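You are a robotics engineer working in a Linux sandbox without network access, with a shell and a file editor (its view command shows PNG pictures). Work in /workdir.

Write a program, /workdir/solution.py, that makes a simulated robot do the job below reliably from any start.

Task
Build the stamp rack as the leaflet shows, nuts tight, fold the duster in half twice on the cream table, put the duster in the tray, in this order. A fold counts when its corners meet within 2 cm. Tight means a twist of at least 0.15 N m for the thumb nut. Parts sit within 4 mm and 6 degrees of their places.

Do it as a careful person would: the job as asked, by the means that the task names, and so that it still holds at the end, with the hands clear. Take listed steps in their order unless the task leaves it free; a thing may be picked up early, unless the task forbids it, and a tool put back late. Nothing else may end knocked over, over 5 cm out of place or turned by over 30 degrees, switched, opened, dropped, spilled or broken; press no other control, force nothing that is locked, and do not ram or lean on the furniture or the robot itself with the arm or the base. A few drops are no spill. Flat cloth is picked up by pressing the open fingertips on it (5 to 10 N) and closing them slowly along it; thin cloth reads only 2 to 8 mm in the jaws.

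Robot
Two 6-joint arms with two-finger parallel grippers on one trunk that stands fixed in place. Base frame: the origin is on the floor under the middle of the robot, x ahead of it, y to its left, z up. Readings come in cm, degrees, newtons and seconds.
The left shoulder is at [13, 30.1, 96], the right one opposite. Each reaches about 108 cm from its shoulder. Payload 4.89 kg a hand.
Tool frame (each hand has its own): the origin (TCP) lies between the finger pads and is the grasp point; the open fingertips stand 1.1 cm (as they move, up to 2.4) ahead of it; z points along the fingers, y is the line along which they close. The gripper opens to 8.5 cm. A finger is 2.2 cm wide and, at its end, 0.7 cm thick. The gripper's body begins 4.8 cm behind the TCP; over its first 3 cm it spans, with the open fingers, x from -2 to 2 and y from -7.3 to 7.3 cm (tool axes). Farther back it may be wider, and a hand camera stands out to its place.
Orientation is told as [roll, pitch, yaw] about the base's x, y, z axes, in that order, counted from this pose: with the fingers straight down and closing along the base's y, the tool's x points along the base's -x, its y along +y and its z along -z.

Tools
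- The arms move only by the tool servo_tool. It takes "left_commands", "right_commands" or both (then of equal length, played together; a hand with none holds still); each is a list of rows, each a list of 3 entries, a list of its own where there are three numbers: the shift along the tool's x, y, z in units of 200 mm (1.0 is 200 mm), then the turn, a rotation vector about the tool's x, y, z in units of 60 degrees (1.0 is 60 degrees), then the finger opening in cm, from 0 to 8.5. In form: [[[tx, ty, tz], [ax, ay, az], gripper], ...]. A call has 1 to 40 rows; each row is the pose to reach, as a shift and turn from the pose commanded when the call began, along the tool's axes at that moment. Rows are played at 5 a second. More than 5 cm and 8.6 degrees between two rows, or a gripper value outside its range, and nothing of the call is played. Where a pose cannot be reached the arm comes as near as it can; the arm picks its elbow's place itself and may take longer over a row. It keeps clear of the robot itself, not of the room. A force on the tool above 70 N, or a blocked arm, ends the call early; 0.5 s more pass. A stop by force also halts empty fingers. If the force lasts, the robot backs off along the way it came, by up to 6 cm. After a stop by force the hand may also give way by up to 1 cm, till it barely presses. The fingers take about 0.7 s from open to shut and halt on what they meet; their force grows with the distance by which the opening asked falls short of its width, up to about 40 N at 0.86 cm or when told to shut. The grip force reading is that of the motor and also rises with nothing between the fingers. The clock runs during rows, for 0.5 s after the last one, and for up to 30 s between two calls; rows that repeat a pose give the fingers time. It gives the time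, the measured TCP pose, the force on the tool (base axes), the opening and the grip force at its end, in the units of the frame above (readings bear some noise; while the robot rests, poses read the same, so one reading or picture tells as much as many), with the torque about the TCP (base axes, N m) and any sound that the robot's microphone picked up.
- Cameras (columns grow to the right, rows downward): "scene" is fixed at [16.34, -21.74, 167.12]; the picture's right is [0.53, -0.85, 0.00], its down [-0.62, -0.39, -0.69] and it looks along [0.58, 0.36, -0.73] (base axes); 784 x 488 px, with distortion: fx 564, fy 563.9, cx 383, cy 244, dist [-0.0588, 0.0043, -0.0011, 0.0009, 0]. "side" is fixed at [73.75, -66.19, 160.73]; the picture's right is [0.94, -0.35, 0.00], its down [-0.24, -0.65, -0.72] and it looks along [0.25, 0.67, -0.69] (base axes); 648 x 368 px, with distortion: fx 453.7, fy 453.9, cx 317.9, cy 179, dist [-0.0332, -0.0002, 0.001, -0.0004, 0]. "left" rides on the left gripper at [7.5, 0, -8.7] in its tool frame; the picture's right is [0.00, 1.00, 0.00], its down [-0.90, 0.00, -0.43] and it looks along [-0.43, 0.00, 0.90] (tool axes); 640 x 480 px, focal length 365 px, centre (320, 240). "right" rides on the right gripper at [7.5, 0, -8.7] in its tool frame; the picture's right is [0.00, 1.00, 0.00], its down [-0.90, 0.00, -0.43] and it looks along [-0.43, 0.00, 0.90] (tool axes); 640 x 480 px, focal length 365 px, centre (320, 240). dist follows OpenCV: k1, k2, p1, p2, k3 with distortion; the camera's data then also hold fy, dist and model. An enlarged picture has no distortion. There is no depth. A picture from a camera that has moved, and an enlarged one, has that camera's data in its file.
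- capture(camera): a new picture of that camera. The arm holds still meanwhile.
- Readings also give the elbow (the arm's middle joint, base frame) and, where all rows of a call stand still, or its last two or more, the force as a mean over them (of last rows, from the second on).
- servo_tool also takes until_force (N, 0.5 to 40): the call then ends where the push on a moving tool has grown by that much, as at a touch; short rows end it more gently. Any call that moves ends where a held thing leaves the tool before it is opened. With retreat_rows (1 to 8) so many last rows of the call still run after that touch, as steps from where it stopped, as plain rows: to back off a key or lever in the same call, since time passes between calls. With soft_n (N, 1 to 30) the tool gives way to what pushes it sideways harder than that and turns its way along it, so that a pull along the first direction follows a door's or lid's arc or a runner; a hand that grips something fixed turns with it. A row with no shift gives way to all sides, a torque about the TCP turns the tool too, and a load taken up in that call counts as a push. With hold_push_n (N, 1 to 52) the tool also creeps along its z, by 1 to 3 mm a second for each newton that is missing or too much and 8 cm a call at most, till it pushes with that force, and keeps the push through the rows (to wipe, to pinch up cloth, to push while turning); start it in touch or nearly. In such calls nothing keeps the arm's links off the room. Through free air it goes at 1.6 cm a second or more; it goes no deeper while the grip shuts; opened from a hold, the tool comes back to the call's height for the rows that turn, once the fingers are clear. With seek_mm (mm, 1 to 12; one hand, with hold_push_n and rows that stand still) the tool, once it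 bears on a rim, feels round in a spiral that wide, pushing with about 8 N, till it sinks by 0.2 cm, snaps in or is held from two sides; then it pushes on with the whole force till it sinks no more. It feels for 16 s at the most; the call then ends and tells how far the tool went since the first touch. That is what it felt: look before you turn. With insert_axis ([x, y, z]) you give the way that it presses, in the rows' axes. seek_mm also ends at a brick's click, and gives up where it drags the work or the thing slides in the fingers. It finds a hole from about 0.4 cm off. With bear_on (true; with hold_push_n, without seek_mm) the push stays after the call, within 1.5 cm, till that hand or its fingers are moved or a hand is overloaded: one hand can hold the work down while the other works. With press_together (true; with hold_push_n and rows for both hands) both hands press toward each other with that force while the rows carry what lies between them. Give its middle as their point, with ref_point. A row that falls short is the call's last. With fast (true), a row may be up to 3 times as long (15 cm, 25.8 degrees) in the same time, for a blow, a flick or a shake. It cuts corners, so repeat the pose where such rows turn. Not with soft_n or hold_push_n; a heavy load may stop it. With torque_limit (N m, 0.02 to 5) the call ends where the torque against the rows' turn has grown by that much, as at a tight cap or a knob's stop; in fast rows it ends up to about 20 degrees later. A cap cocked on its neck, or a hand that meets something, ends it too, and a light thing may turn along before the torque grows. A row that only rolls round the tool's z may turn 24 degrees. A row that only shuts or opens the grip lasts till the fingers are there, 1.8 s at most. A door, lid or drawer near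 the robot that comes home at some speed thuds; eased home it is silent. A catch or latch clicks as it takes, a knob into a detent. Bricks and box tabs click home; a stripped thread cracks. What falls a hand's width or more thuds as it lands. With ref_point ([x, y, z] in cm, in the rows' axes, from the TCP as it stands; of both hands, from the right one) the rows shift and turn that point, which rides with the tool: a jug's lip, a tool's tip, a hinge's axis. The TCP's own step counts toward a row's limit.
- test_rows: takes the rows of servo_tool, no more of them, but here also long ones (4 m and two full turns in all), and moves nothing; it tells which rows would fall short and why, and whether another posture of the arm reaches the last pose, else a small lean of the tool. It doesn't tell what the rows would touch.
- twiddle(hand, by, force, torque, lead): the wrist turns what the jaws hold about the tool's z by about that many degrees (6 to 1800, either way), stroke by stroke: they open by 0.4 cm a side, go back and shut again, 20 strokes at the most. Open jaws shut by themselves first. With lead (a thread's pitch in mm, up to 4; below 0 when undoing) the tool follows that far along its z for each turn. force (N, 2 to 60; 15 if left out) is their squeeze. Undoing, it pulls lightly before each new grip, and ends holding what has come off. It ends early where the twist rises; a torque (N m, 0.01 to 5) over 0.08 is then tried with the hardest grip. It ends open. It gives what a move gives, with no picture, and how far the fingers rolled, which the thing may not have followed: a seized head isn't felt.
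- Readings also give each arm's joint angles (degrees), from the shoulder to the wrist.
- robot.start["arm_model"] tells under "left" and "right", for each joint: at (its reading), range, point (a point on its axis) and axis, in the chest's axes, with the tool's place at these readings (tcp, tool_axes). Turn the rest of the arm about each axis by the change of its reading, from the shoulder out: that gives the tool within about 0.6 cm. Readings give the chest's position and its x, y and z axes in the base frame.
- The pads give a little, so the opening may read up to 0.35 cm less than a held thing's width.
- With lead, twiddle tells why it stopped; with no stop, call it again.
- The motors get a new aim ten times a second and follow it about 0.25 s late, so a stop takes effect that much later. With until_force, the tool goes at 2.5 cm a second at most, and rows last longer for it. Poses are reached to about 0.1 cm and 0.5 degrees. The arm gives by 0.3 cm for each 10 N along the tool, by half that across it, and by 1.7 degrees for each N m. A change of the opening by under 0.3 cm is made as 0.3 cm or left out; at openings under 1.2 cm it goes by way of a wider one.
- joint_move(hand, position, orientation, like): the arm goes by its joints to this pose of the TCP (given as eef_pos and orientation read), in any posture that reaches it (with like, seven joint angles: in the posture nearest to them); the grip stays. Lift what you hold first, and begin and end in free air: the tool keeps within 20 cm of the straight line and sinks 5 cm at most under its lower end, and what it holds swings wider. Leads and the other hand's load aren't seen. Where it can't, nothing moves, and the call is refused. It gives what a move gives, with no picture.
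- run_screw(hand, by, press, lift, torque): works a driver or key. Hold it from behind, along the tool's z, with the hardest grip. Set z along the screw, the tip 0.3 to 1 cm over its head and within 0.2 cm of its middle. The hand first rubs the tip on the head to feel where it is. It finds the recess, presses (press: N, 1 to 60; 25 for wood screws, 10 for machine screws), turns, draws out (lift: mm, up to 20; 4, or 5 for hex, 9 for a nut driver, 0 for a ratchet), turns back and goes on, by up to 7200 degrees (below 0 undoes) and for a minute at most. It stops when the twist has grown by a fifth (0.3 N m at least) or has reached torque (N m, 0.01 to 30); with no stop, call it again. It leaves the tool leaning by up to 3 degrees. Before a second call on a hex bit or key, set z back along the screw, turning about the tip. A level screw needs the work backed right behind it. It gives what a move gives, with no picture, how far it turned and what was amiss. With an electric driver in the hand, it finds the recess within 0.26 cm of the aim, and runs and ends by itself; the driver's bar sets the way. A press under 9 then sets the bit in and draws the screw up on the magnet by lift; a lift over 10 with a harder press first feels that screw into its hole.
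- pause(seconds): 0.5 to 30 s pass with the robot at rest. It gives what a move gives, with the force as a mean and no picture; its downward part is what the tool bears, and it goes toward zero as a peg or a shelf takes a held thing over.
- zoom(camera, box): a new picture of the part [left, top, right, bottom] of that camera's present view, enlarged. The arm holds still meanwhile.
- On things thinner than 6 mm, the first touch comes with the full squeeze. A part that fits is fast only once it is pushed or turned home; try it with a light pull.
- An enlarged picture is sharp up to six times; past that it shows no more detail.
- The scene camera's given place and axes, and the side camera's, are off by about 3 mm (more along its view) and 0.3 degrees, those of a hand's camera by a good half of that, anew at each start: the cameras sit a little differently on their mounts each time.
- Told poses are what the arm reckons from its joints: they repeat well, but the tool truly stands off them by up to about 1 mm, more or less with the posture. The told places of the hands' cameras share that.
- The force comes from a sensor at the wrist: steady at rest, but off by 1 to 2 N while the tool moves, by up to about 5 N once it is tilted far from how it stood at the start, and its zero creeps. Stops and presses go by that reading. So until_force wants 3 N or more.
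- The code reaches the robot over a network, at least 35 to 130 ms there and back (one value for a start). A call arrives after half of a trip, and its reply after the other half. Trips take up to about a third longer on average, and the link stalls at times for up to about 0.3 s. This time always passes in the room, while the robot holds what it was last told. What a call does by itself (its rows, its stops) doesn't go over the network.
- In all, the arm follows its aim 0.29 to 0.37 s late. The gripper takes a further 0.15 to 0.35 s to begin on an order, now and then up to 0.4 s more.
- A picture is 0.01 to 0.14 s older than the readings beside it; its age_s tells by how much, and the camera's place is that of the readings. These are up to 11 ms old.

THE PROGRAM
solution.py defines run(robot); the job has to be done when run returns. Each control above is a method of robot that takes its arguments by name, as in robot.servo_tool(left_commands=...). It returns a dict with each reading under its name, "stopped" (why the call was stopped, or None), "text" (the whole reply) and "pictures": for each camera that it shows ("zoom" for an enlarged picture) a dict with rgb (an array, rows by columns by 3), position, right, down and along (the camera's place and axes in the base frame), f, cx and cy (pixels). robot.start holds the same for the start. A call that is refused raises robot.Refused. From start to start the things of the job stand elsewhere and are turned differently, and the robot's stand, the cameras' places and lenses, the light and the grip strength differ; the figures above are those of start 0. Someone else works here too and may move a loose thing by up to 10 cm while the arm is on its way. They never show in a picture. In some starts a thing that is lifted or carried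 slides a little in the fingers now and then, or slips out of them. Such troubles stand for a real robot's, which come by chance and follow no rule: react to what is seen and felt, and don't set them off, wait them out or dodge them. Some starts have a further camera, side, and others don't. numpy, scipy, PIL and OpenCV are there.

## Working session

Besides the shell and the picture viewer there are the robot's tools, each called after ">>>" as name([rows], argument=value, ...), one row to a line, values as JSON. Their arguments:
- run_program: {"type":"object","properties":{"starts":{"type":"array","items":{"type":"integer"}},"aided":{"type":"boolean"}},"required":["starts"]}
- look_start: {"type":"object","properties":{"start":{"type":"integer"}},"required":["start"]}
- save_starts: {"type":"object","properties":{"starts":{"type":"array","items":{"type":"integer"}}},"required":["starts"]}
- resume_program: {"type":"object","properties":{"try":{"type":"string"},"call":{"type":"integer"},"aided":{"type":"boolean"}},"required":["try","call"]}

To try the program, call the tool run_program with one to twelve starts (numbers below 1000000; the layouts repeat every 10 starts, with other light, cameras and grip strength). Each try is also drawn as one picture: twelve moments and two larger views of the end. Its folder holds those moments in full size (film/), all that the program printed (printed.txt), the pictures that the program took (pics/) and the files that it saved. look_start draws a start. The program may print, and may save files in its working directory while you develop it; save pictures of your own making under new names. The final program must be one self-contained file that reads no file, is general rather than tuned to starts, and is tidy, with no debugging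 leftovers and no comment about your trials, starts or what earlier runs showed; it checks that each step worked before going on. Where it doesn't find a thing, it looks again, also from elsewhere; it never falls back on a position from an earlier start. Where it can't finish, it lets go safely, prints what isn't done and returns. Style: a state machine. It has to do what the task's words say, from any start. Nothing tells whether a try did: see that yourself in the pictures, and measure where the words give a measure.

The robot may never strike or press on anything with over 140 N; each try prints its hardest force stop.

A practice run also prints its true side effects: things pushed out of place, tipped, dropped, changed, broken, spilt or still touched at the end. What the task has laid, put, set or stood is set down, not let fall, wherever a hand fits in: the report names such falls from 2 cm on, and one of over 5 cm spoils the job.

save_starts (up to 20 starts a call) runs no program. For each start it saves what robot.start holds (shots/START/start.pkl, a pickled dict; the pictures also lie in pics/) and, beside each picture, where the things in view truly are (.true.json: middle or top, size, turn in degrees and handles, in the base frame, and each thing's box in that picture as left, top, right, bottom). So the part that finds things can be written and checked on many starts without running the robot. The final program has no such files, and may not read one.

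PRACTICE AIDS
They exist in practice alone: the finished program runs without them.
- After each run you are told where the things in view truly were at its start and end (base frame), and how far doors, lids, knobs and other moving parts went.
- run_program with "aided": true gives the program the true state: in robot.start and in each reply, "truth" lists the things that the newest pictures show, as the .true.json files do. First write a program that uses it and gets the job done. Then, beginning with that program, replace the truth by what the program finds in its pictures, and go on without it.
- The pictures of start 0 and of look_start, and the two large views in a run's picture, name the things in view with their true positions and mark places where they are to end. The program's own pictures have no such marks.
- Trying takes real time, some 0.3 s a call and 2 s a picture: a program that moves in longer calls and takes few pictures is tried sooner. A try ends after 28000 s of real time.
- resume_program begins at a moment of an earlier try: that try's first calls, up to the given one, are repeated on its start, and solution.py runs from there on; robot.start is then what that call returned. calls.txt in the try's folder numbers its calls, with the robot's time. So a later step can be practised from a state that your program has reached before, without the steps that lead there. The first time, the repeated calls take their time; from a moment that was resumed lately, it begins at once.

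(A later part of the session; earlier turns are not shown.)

View /workdir/tmp/m0.png

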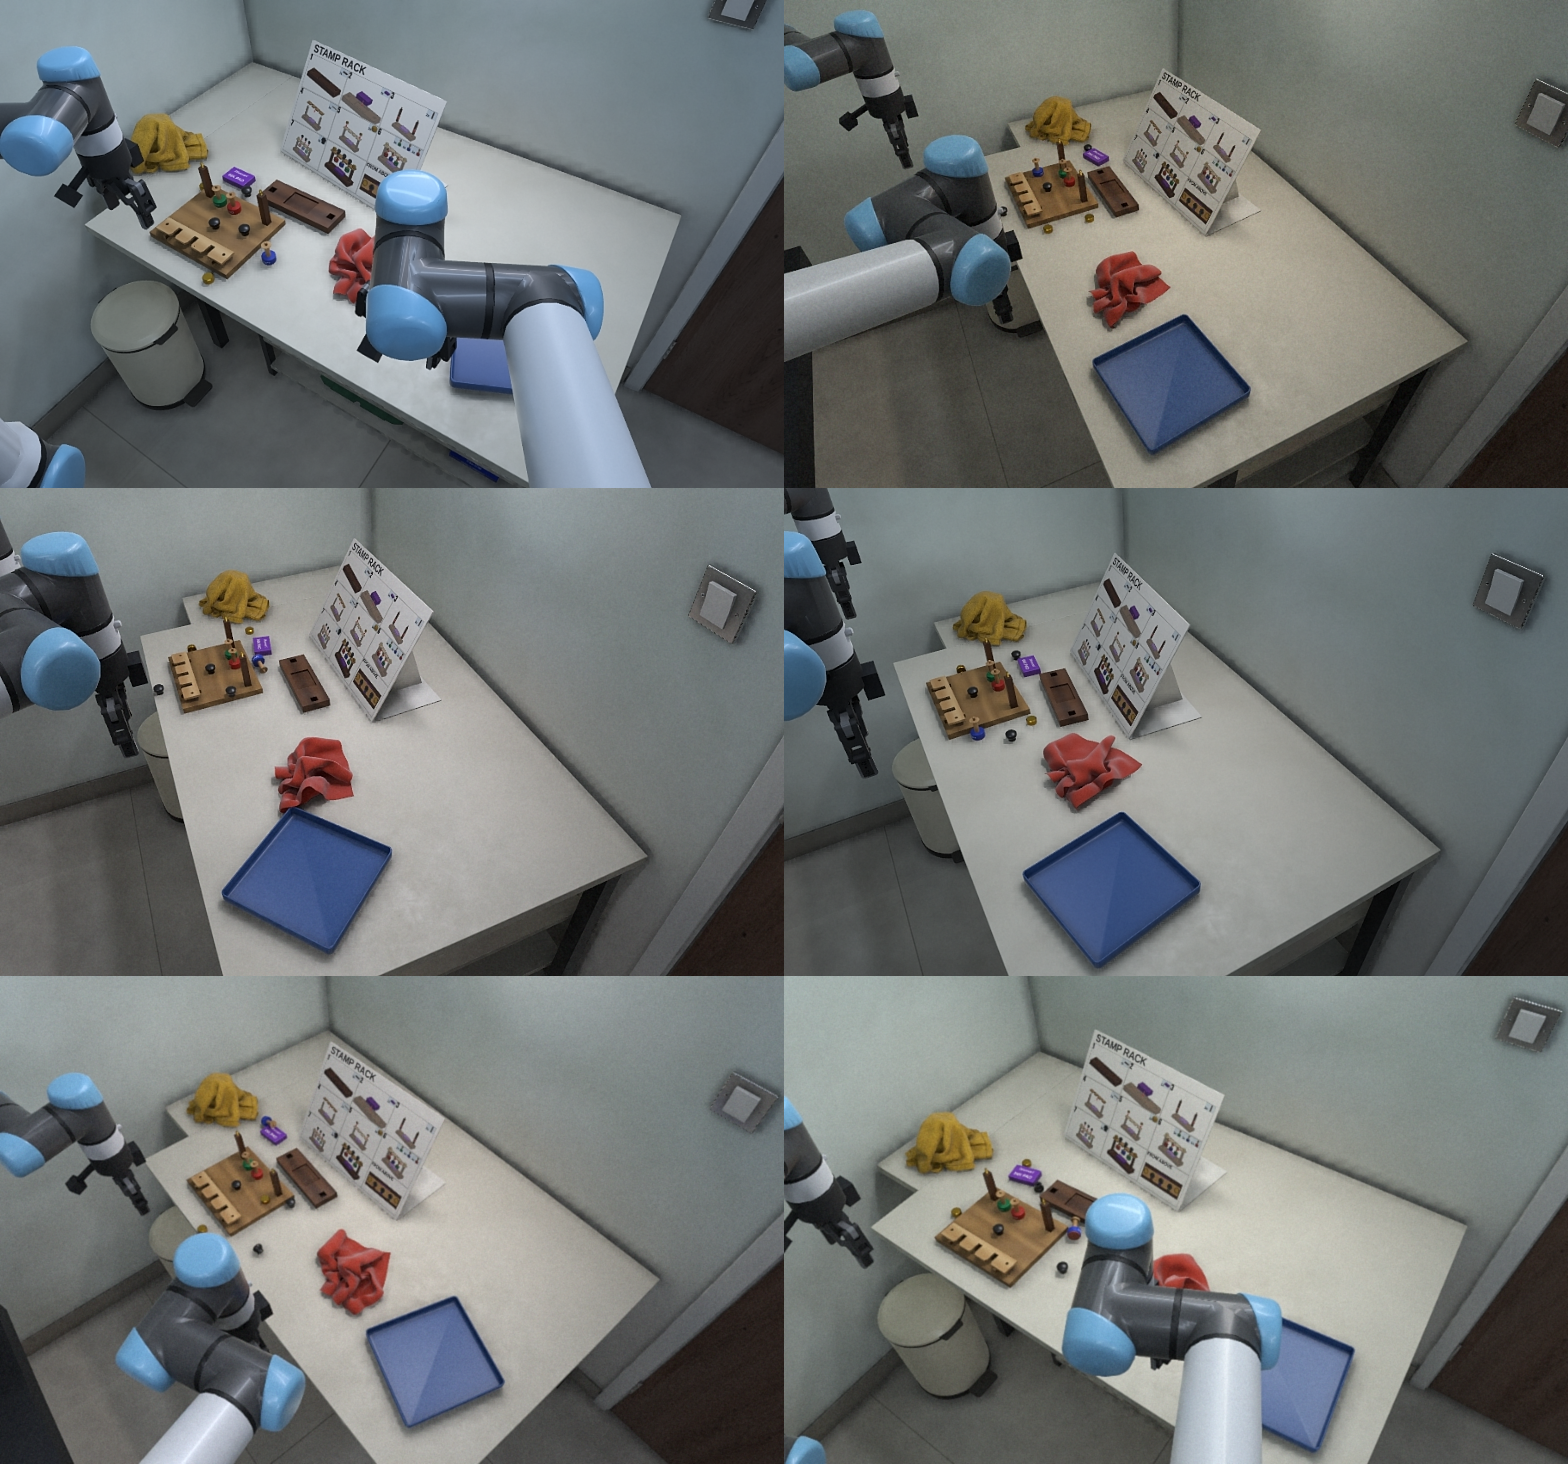

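View /workdir/tmp/m1.png

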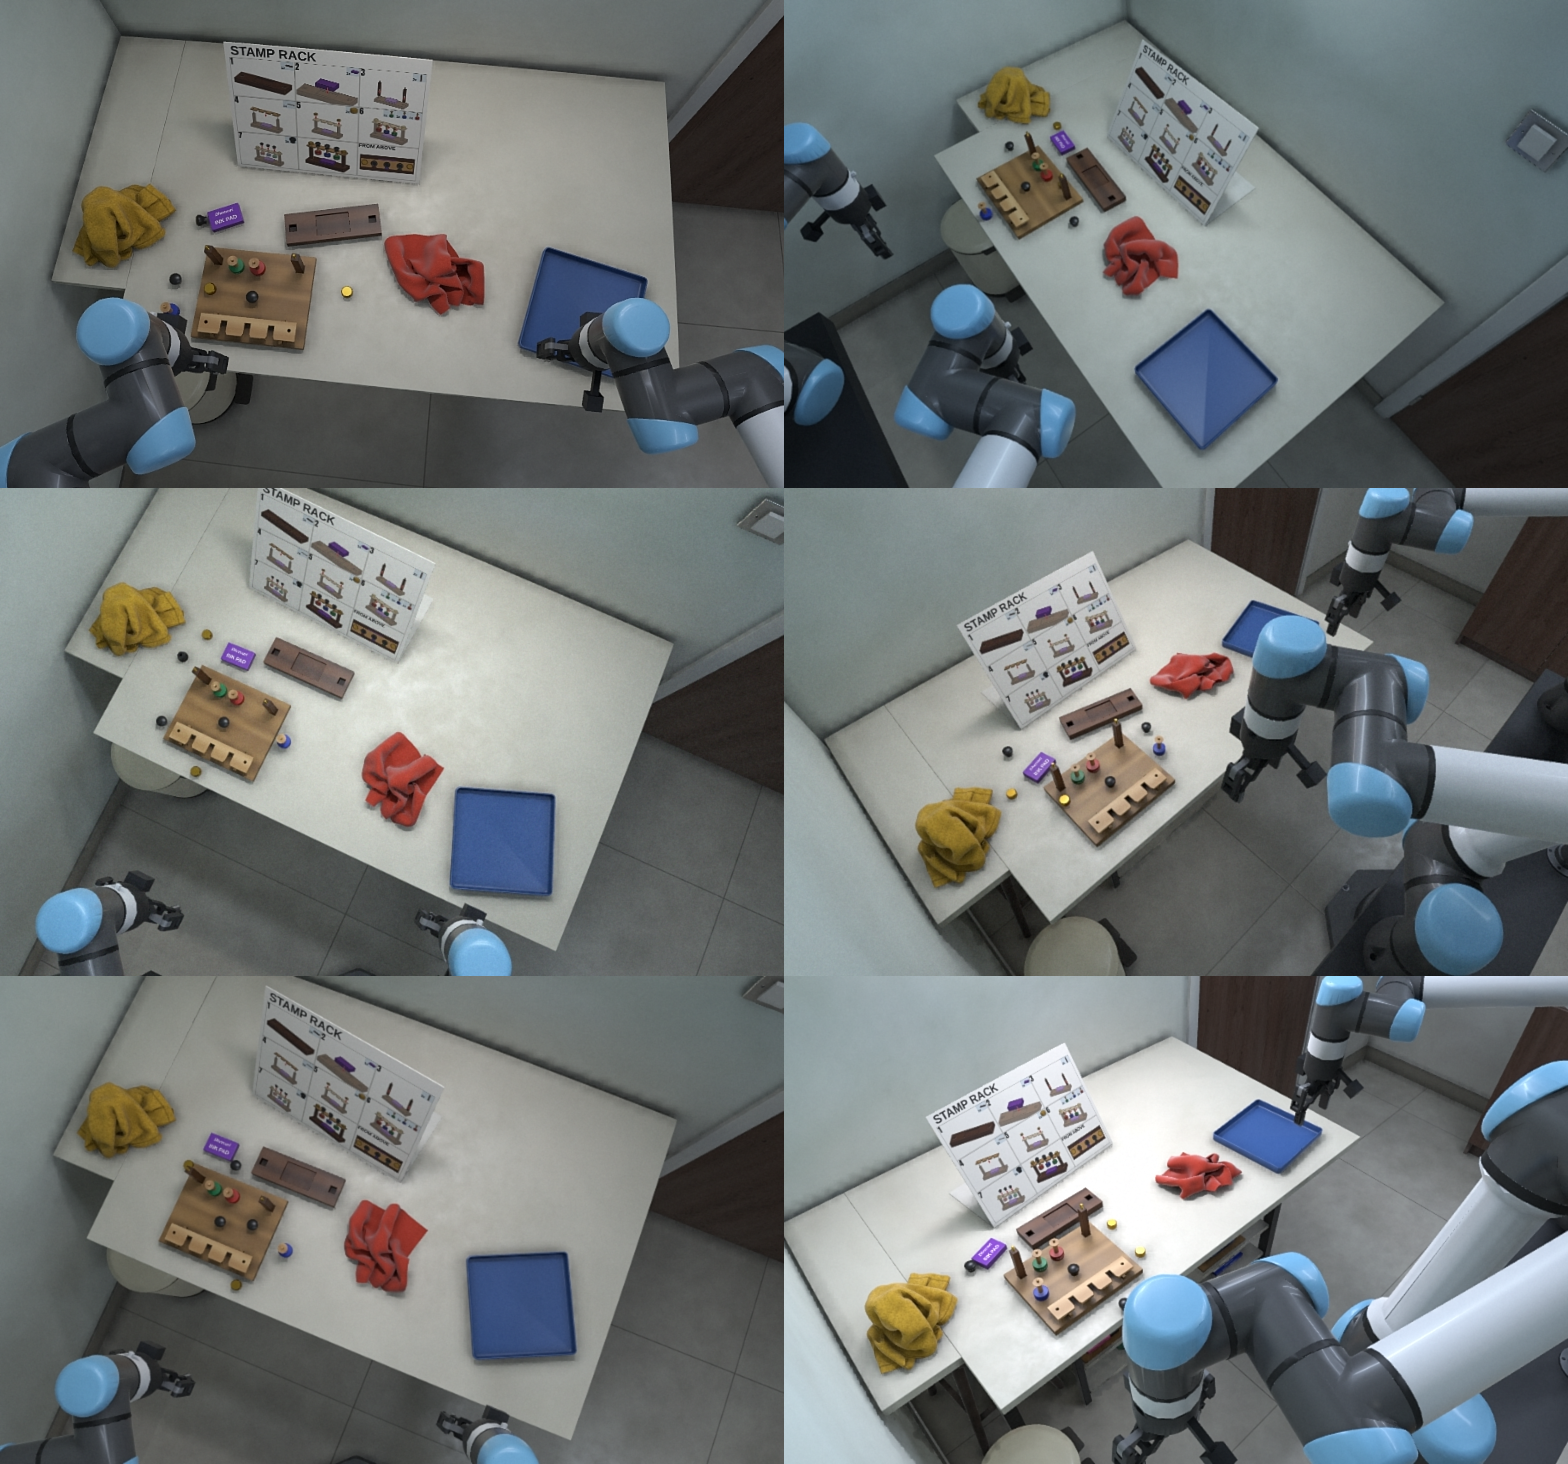

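```bash
cd /workdir; cat > lib0.py <<'E'
import numpy as np, cv2, pickle
from scipy.spatial.transform import Rotation as Rot
R0=np.diag([-1.,1,-1])
def ori(roll=0,pitch=0,yaw=0): return Rot.from_euler('xyz',[roll,pitch,yaw],degrees=True).as_matrix()@R0
class Arm:
    def __init__(s,robot,hand):
        s.r=robot;s.h=hand;s.read(robot.start);s.sync();s.g=min(8.5,s.opening)
    def read(s,o):
        s.o=o;h=s.h
        s.pos=np.array(o[h+'_eef_pos'],float);s.rot=ori(*o[h+'_orientation']);s.force=np.array(o[h+'_wrist_force']);s.opening=o[h+'_opening'];s.torque=np.array(o[h+'_torque'])
    def sync(s): s.p=s.pos.copy();s.R=s.rot.copy()
    def rows(s,way,step=4.5,turn=8):
        out=[];p,R=s.p,s.R
        for p1,R1,g in way:
            p1=np.array(p1,float);rv=Rot.from_matrix(R.T@R1).as_rotvec()
            n=max(1,int(np.ceil(max(np.linalg.norm(p1-p)/step,np.degrees(np.linalg.norm(rv))/turn))))
            for i in range(1,n+1): out.append((p+(p1-p)*i/n,R@Rot.from_rotvec(rv*i/n).as_matrix(),g))
            p,R=p1,R1
        return out
    def enc(s,rows): return [[list(map(float,s.R.T@(p-s.p)/20)),list(map(float,Rot.from_matrix(s.R.T@R).as_rotvec(degrees=True)/60)),float(g)] for p,R,g in rows]
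    def play(s,rows,**kw):
        while rows:
            n=40
            for i,(p,R,g) in enumerate(rows[:40]):
                if Rot.from_matrix(s.R.T@R).magnitude()>2.9: n=i;break
            c,rows=rows[:n],rows[n:]
            o=s.r.servo_tool(**{s.h+'_commands':s.enc(c)},**kw);s.read(o)
            s.p,s.R,s.g=c[-1]
            if o['stopped']: s.sync();break
        return o
    def go(s,p=None,R=None,g=None,step=4.5,turn=8,hold=0,**kw):
        w=(s.p if p is None else p,s.R if R is None else R,s.g if g is None else g)
        r=s.rows([w],step,turn)
        return s.play(r+[r[-1]]*hold,**kw)
    def say(s,t=''): print(t,s.h,'cmd',s.p.round(2),'pos',s.pos,s.o[s.h+'_orientation'],'F',s.force,'T',s.torque,'open',s.opening,s.o[s.h+'_grip_force'],'t',s.o['clock'],s.o['stopped'])
E
cat lib0.py > solution.py; cat >> solution.py <<'E'
def run(robot):
    L=Arm(robot,'left')
    o=L.go([90,43,100],ori(0,-30,0)); print(o['text'],list(o), list(o['pictures'])); L.say()
    o=robot.capture(camera='left'); print(o['text'])
    for b in ([120,0,520,300],[170,30,330,150],[310,30,470,150],[170,130,330,250],[310,130,470,250]):
        o=robot.zoom(camera='left',box=b)
    print(o['text'],{k:(v if k!='rgb' else v.shape) for k,v in o['pictures']['zoom'].items()})
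    for p in ([92,48,90],[92,66,92],[82,60,92],[70,60,88],[76,46,86],[64,51.2,80]):
        L.go(p,ori());L.say()
        robot.capture(camera='left')
    robot.zoom(camera='left',box=[240,180,400,300])
E
```

```text
(no output)
```

>>> run_program(starts=[0], aided=true)

```text
start 0: the program ran to its end; ended at 17 s after 20 calls; force stops 0; side effects: none; picture: runs/002_start0/film.png
truly, at the start (base frame, cm): stamp rack base middle [90.7, 48.0, 75.1], turned -90.0 degrees; small ink pad middle [90.5, 68.0, 74.8], turned -90.0 degrees; rack post middle [81.5, 69.0, 80.0], turned -90.0 degrees; rack post middle [81.5, 51.0, 80.0], turned -90.0 degrees; slotted bar middle [67.5, 60.0, 76.9], turned -90.0 degrees; round stamp middle [80.5, 60.0, 78.5], turned -90.0 degrees; round stamp middle [73.7, 43.9, 76.9], turned -76.0 degrees; round stamp middle [80.5, 64.6, 78.5], turned -90.0 degrees; thumb nut middle [83.6, 73.4, 74.7], turned -115.0 degrees; thumb nut middle [62.2, 51.2, 74.7], turned -169.0 degrees; stamp knob middle [87.6, 62.7, 75.1], turned -34.0 degrees; stamp knob middle [74.0, 60.0, 76.7], turned 90.0 degrees; stamp knob middle [76.1, 52.8, 76.7], turned -120.0 degrees; duster middle [82.4, 24.0, 75.9], its own corners [[76.5, 17.2, 74.1], [73.1, 26.1, 75.0], [86.7, 27.1, 74.1], [90.4, 15.4, 74.1]], 32% lying open; cream table top [98.5, 29.0, 74.0], turned -90.0 degrees; duster tray top [82.2, -10.0, 74.4], turned -65.0 degrees
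truly, at the end (base frame, cm): stamp rack base middle [90.7, 48.0, 75.1], turned -90.0 degrees; small ink pad middle [90.5, 68.0, 74.8], turned -90.0 degrees; rack post middle [81.5, 69.0, 80.0], turned -90.0 degrees; rack post middle [81.5, 51.0, 80.0], turned -90.0 degrees; slotted bar middle [67.5, 60.0, 76.9], turned -90.0 degrees; round stamp middle [80.5, 60.0, 78.5], turned -90.0 degrees; round stamp middle [73.7, 43.9, 76.9], turned -76.0 degrees; round stamp middle [80.5, 64.6, 78.5], turned -90.0 degrees; thumb nut middle [62.2, 51.2, 74.7], turned -169.0 degrees; stamp knob middle [87.6, 62.7, 75.1], turned -34.0 degrees; stamp knob middle [74.0, 60.0, 76.7], turned 90.0 degrees; stamp knob middle [76.1, 52.8, 76.7], turned -120.0 degrees; duster middle [82.4, 24.0, 75.9], its own corners [[76.5, 17.2, 74.1], [73.1, 26.1, 75.0], [86.7, 27.1, 74.1], [90.4, 15.4, 74.1]], 32% lying open; cream table top [98.5, 29.0, 74.0], turned -90.0 degrees; duster tray top [82.2, -10.0, 74.4], turned -65.0 degrees; stamp parts board middle [74.5, 60.0, 75.3], turned -90.0 degrees
clock: 3.3
left_eef_pos: [89.92, 43.03, 99.97]
left_orientation: [0.0, -29.8, 0.1]
left_wrist_force: [-1.0, -0.1, 0.1]
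left_torque: [0.02, -0.15, 0.01]
left_opening: 8.53
left_grip_force: 0.1
left_joint angles: [-11.5, 36.6, 0.0, 74.4, 140.3, 84.4, -9.9]
left_elbow: [31.0, 46.41, 130.1]
right_eef_pos: [56.09, -0.34, 98.98]
right_orientation: [0.0, 0.0, 0.0]
right_wrist_force: [-0.1, -0.3, -0.1]
right_torque: [0.02, -0.02, 0.0]
right_opening: 8.53
right_grip_force: 0.1
right_joint angles: [27.9, 22.7, 0.0, 85.1, 107.9, 90.0, 27.9]
right_elbow: [20.21, -33.71, 135.21]
left joints allow a turn about the tool's z of: [160.0, -180.0]
chest position: [0.0, -0.0, 96.0]
chest axes: [[1.0, 0.0, 0.0], [0.0, 1.0, 0.0], [0.0, 0.0, 1.0]] ['stopped', 'text', 'clock', 'left_eef_pos', 'left_orientation', 'left_wrist_force', 'left_torque', 'left_opening', 'left_grip_force', 'left_joint angles', 'left_elbow', 'right_eef_pos', 'right_orientation', 'right_wrist_force', 'right_torque', 'right_opening', 'right_grip_force', 'right_joint angles', 'right_elbow', "left joints allow a turn about the tool's z of", 'chest position', 'chest axes', 'truth', 'pictures'] []
 left cmd [ 90.  43. 100.] pos [89.92 43.03 99.97] [0.0, -29.8, 0.1] F [-1.  -0.1  0.1] T [ 0.02 -0.15  0.01] open 8.53 0.1 t 3.3 None
taken
4.00 times; it has an f, cx and cy of its own {'position': array([ 79.17,  43.13, 103.82]), 'right': array([-0.0035,  1.    ,  0.0029]), 'down': array([ 5.699e-01, -5.000e-04,  8.217e-01]), 'along': array([ 0.8217,  0.0045, -0.5699]), 'f': 1460.0, 'cx': 40.0, 'cy': 440.0, 'age_s': 0.034, 'rgb': (480, 640, 3)}
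 left cmd [92. 48. 90.] pos [91.99 47.97 90.  ] [-0.1, 0.2, 0.1] F [-0.2 -0.9  0.3] T [ 0.13 -0.03  0.  ] open 8.53 0.0 t 6.1 None
 left cmd [92. 66. 92.] pos [92.03 65.9  91.97] [-0.1, 0.2, 0.1] F [-0.2 -1.  -0.3] T [ 0.15 -0.04  0.  ] open 8.53 0.0 t 8.6 None
 left cmd [82. 60. 92.] pos [82.05 59.95 91.9 ] [-0.1, 0.2, 0.1] F [-0.2  0.2  0. ] T [-0.03 -0.03 -0.01] open 8.53 0.1 t 10.8 None
 left cmd [70. 60. 88.] pos [70.07 60.   87.97] [-0.2, -0.1, 0.1] F [-0.2 -0.5 -0.1] T [0.1 0.  0. ] open 8.53 0.1 t 12.2 None
 left cmd [76. 46. 86.] pos [75.92 46.06 86.08] [-0.1, 0.2, 0.1] F [-0.4 -0.2 -0.3] T [ 0.06 -0.06  0.  ] open 8.53 0.1 t 14.6 None
 left cmd [64.  51.2 80. ] pos [64.02 51.18 80.  ] [-0.1, 0.2, 0.1] F [-0.2 -0.7  0. ] T [ 0.11 -0.02  0.  ] open 8.53 0.1 t 16.9 None
```

```bash
cd /workdir; ls -R runs/002_start0; cat runs/002_start0/calls.txt | cut -c1-200; cat > mont.py <<'E'
import cv2,sys,numpy as np
# usage: mont.py out cols scale [r] files...
out,cols,sc=sys.argv[1],int(sys.argv[2]),float(sys.argv[3]);fs=sys.argv[4:]
rot=fs[0]=='r'
if rot: fs=fs[1:]
ims=[]
for f in fs:
    im=cv2.imread(f)
    if rot: im=im[::-1,::-1].copy()
    im=cv2.resize(im,None,fx=sc,fy=sc,interpolation=cv2.INTER_AREA if sc<1 else cv2.INTER_CUBIC)
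    cv2.putText(im,f.split('/')[-1][:-4],(3,12),0,0.4,(0,255,255),1);ims.append(im)
H=max(i.shape[0] for i in ims);W=max(i.shape[1] for i in ims)
rows=-(-len(ims)//cols);M=np.zeros((rows*H,cols*W,3),np.uint8)
for k,i in enumerate(ims): M[k//cols*H:k//cols*H+i.shape[0],k%cols*W:k%cols*W+i.shape[1]]=i
cv2.imwrite(out,M)
E
python3 mont.py tmp/a.png 2 1 r $(ls runs/002_start0/pics/*.png | grep -v 000_ | head -6); python3 mont.py tmp/b.png 2 1 r $(ls runs/002_start0/pics/*.png | tail -7)
```

```text
runs/002_start0:
calls.txt
film
film.png
pics
printed.txt
solution.py

runs/002_start0/film:
00_0s.png
01_0s.png
02_6s.png
03_6s.png
04_6s.png
05_6s.png
06_12s.png
07_12s.png
08_12s.png
09_12s.png
10_17s.png
11_17s.png

runs/002_start0/pics:
000_left.json
000_left.png
000_right.json
000_right.png
000_scene.json
000_scene.png
000_side.json
000_side.png
002_left.json
002_left.png
003_zoom.json
003_zoom.png
004_zoom.json
004_zoom.png
005_zoom.json
005_zoom.png
006_zoom.json
006_zoom.png
007_zoom.json
007_zoom.png
010_left.json
010_left.png
012_left.json
012_left.png
014_left.json
014_left.png
017_left.json
017_left.png
019_left.json
019_left.png
021_left.json
021_left.png
022_zoom.json
022_zoom.png
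1 3.3 s servo_tool
2 3.4 s capture
3 3.5 s zoom
4 3.5 s zoom
5 3.6 s zoom
6 3.7 s zoom
7 3.7 s zoom
8 6.1 s servo_tool
9 6.1 s capture
10 8.6 s servo_tool
11 8.7 s capture
12 10.8 s servo_tool
13 10.9 s capture
14 12.2 s servo_tool
15 12.2 s capture
16 14.6 s servo_tool
17 14.6 s capture
18 16.9 s servo_tool
19 17.0 s capture
20 17.1 s zoom
```

View /workdir/tmp/a.png

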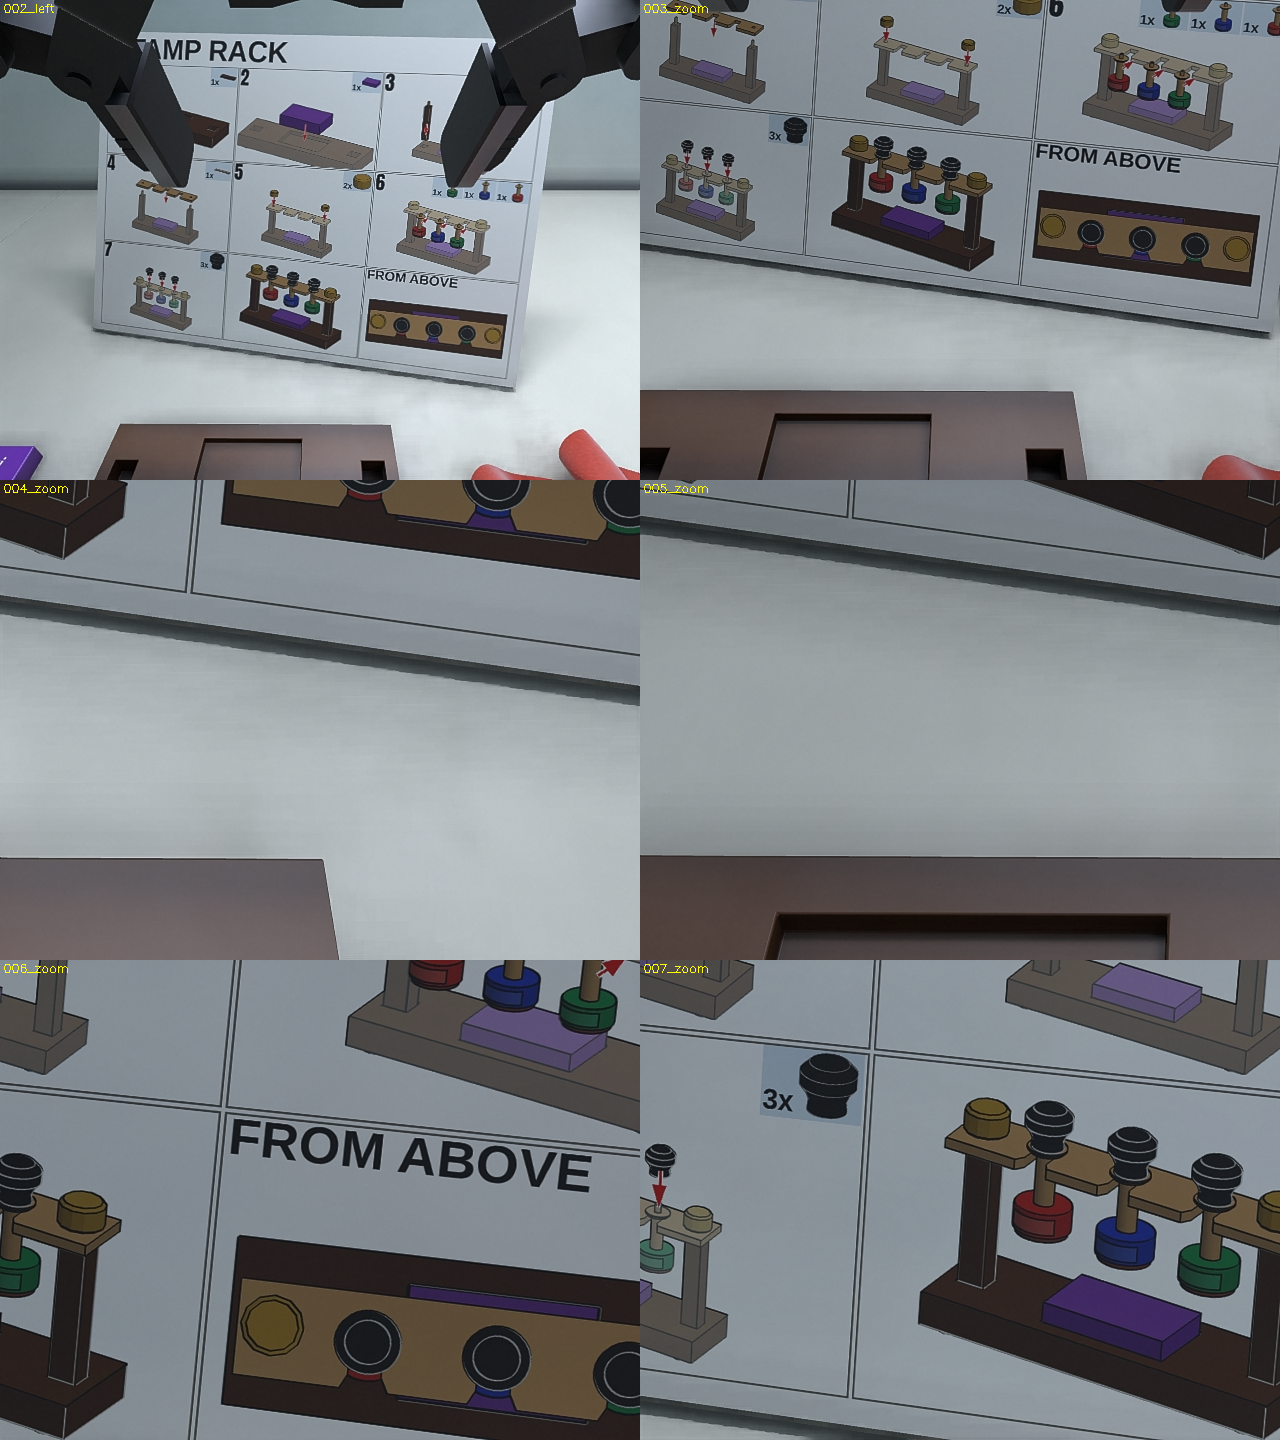

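View /workdir/tmp/b.png

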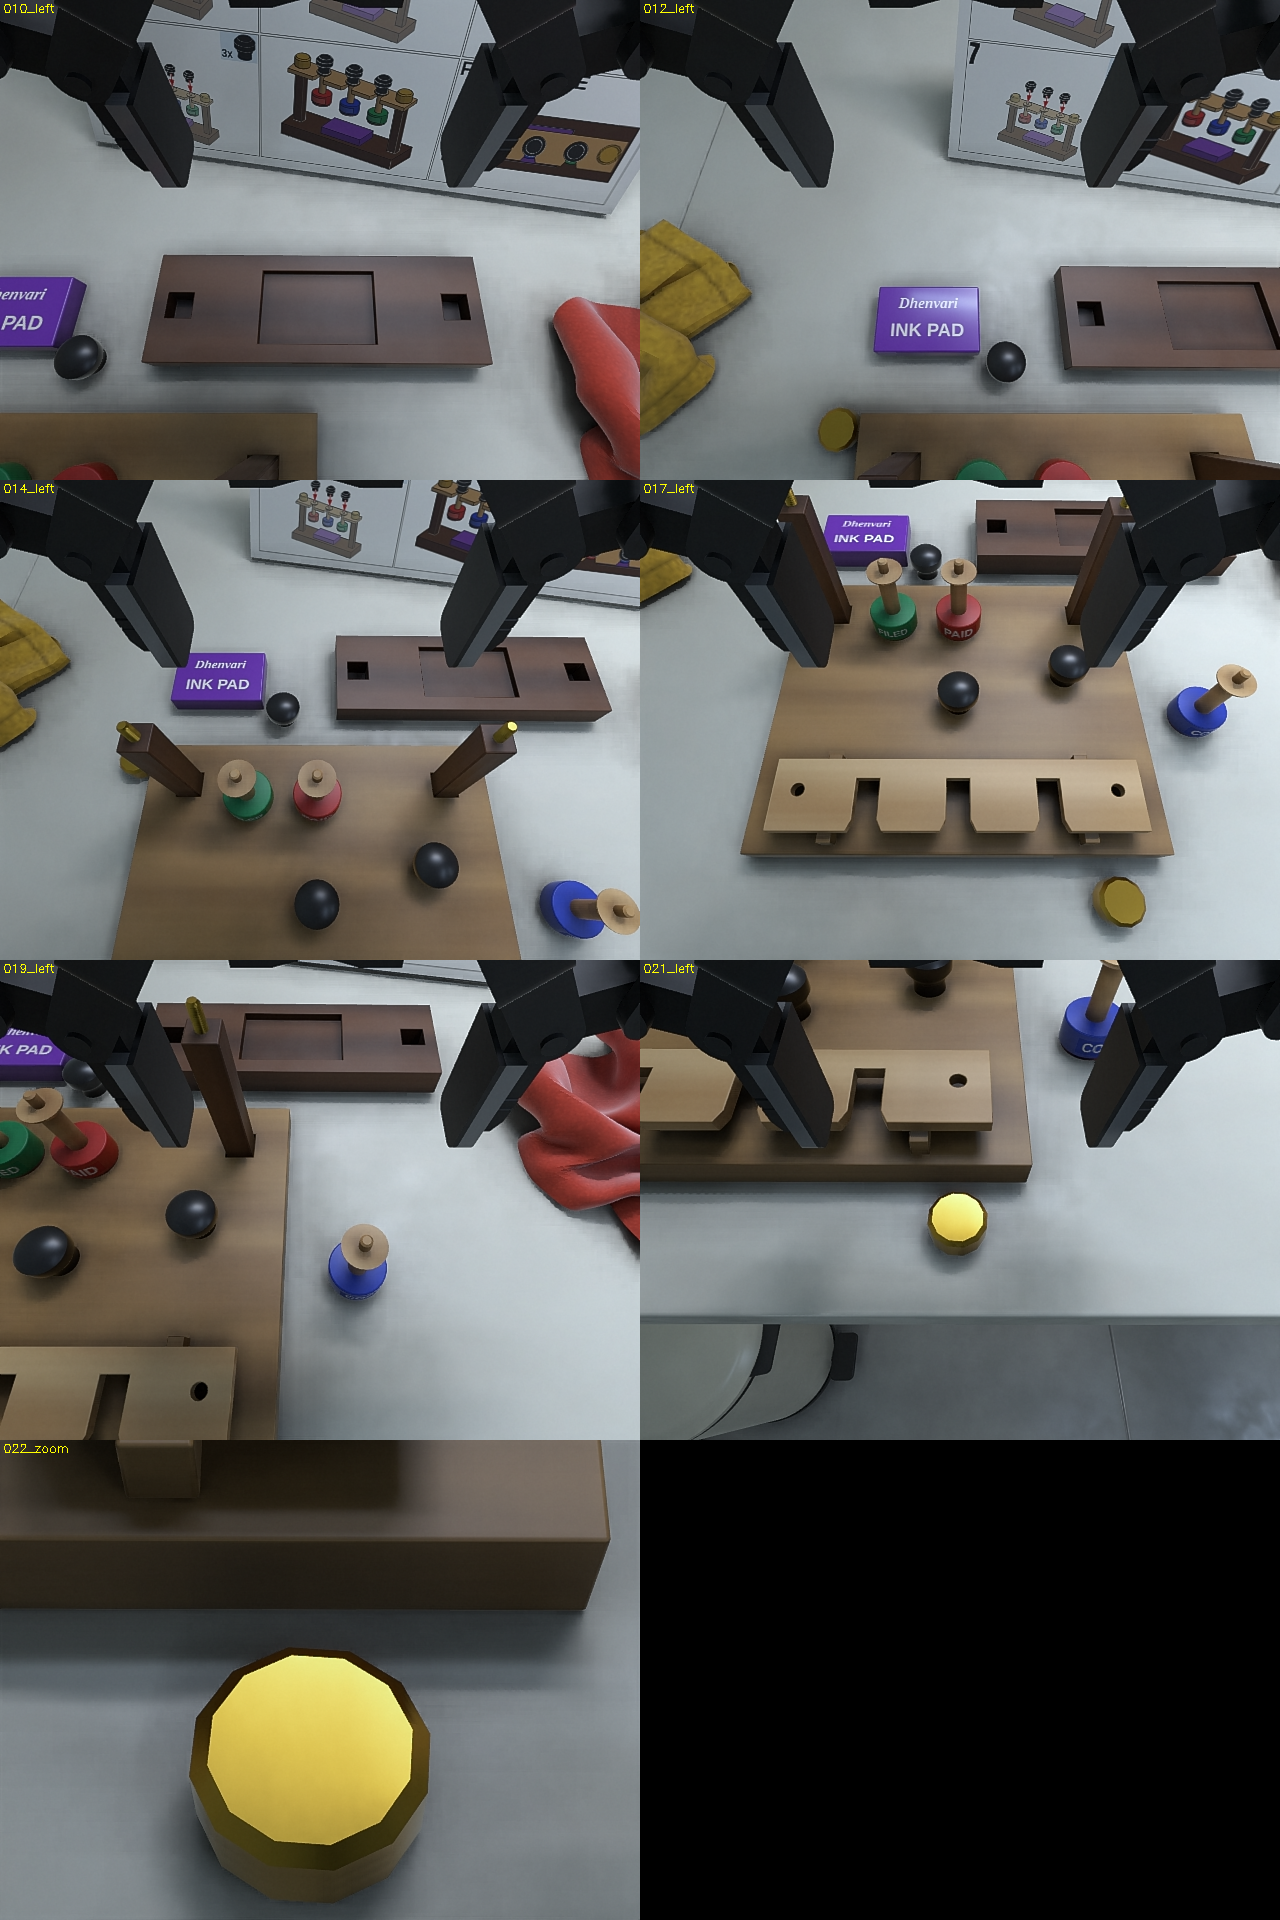

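```bash
cd /workdir; cat lib0.py > solution.py; cat >> solution.py <<'E'
def run(robot):
    L=Arm(robot,'left')
    T={t['name']:t for t in robot.start['truth']}
    bx,by,_=T['slotted bar']['centre']
    log=[]
    def cap():
        o=robot.capture(camera='left');log.append({k:v for k,v in o.items()})
    L.go([bx+12,by-14,108],ori(0,-35,0));cap()
    L.go([bx+14,by-8,100],ori(0,0,0));cap()
    L.go([bx+14,by+8,100],ori(0,0,0));cap()
    L.go([bx+2,by,102],ori(0,0,0));cap()
    pickle.dump(log,open('log.pkl','wb'))
E
```

```text
(no output)
```

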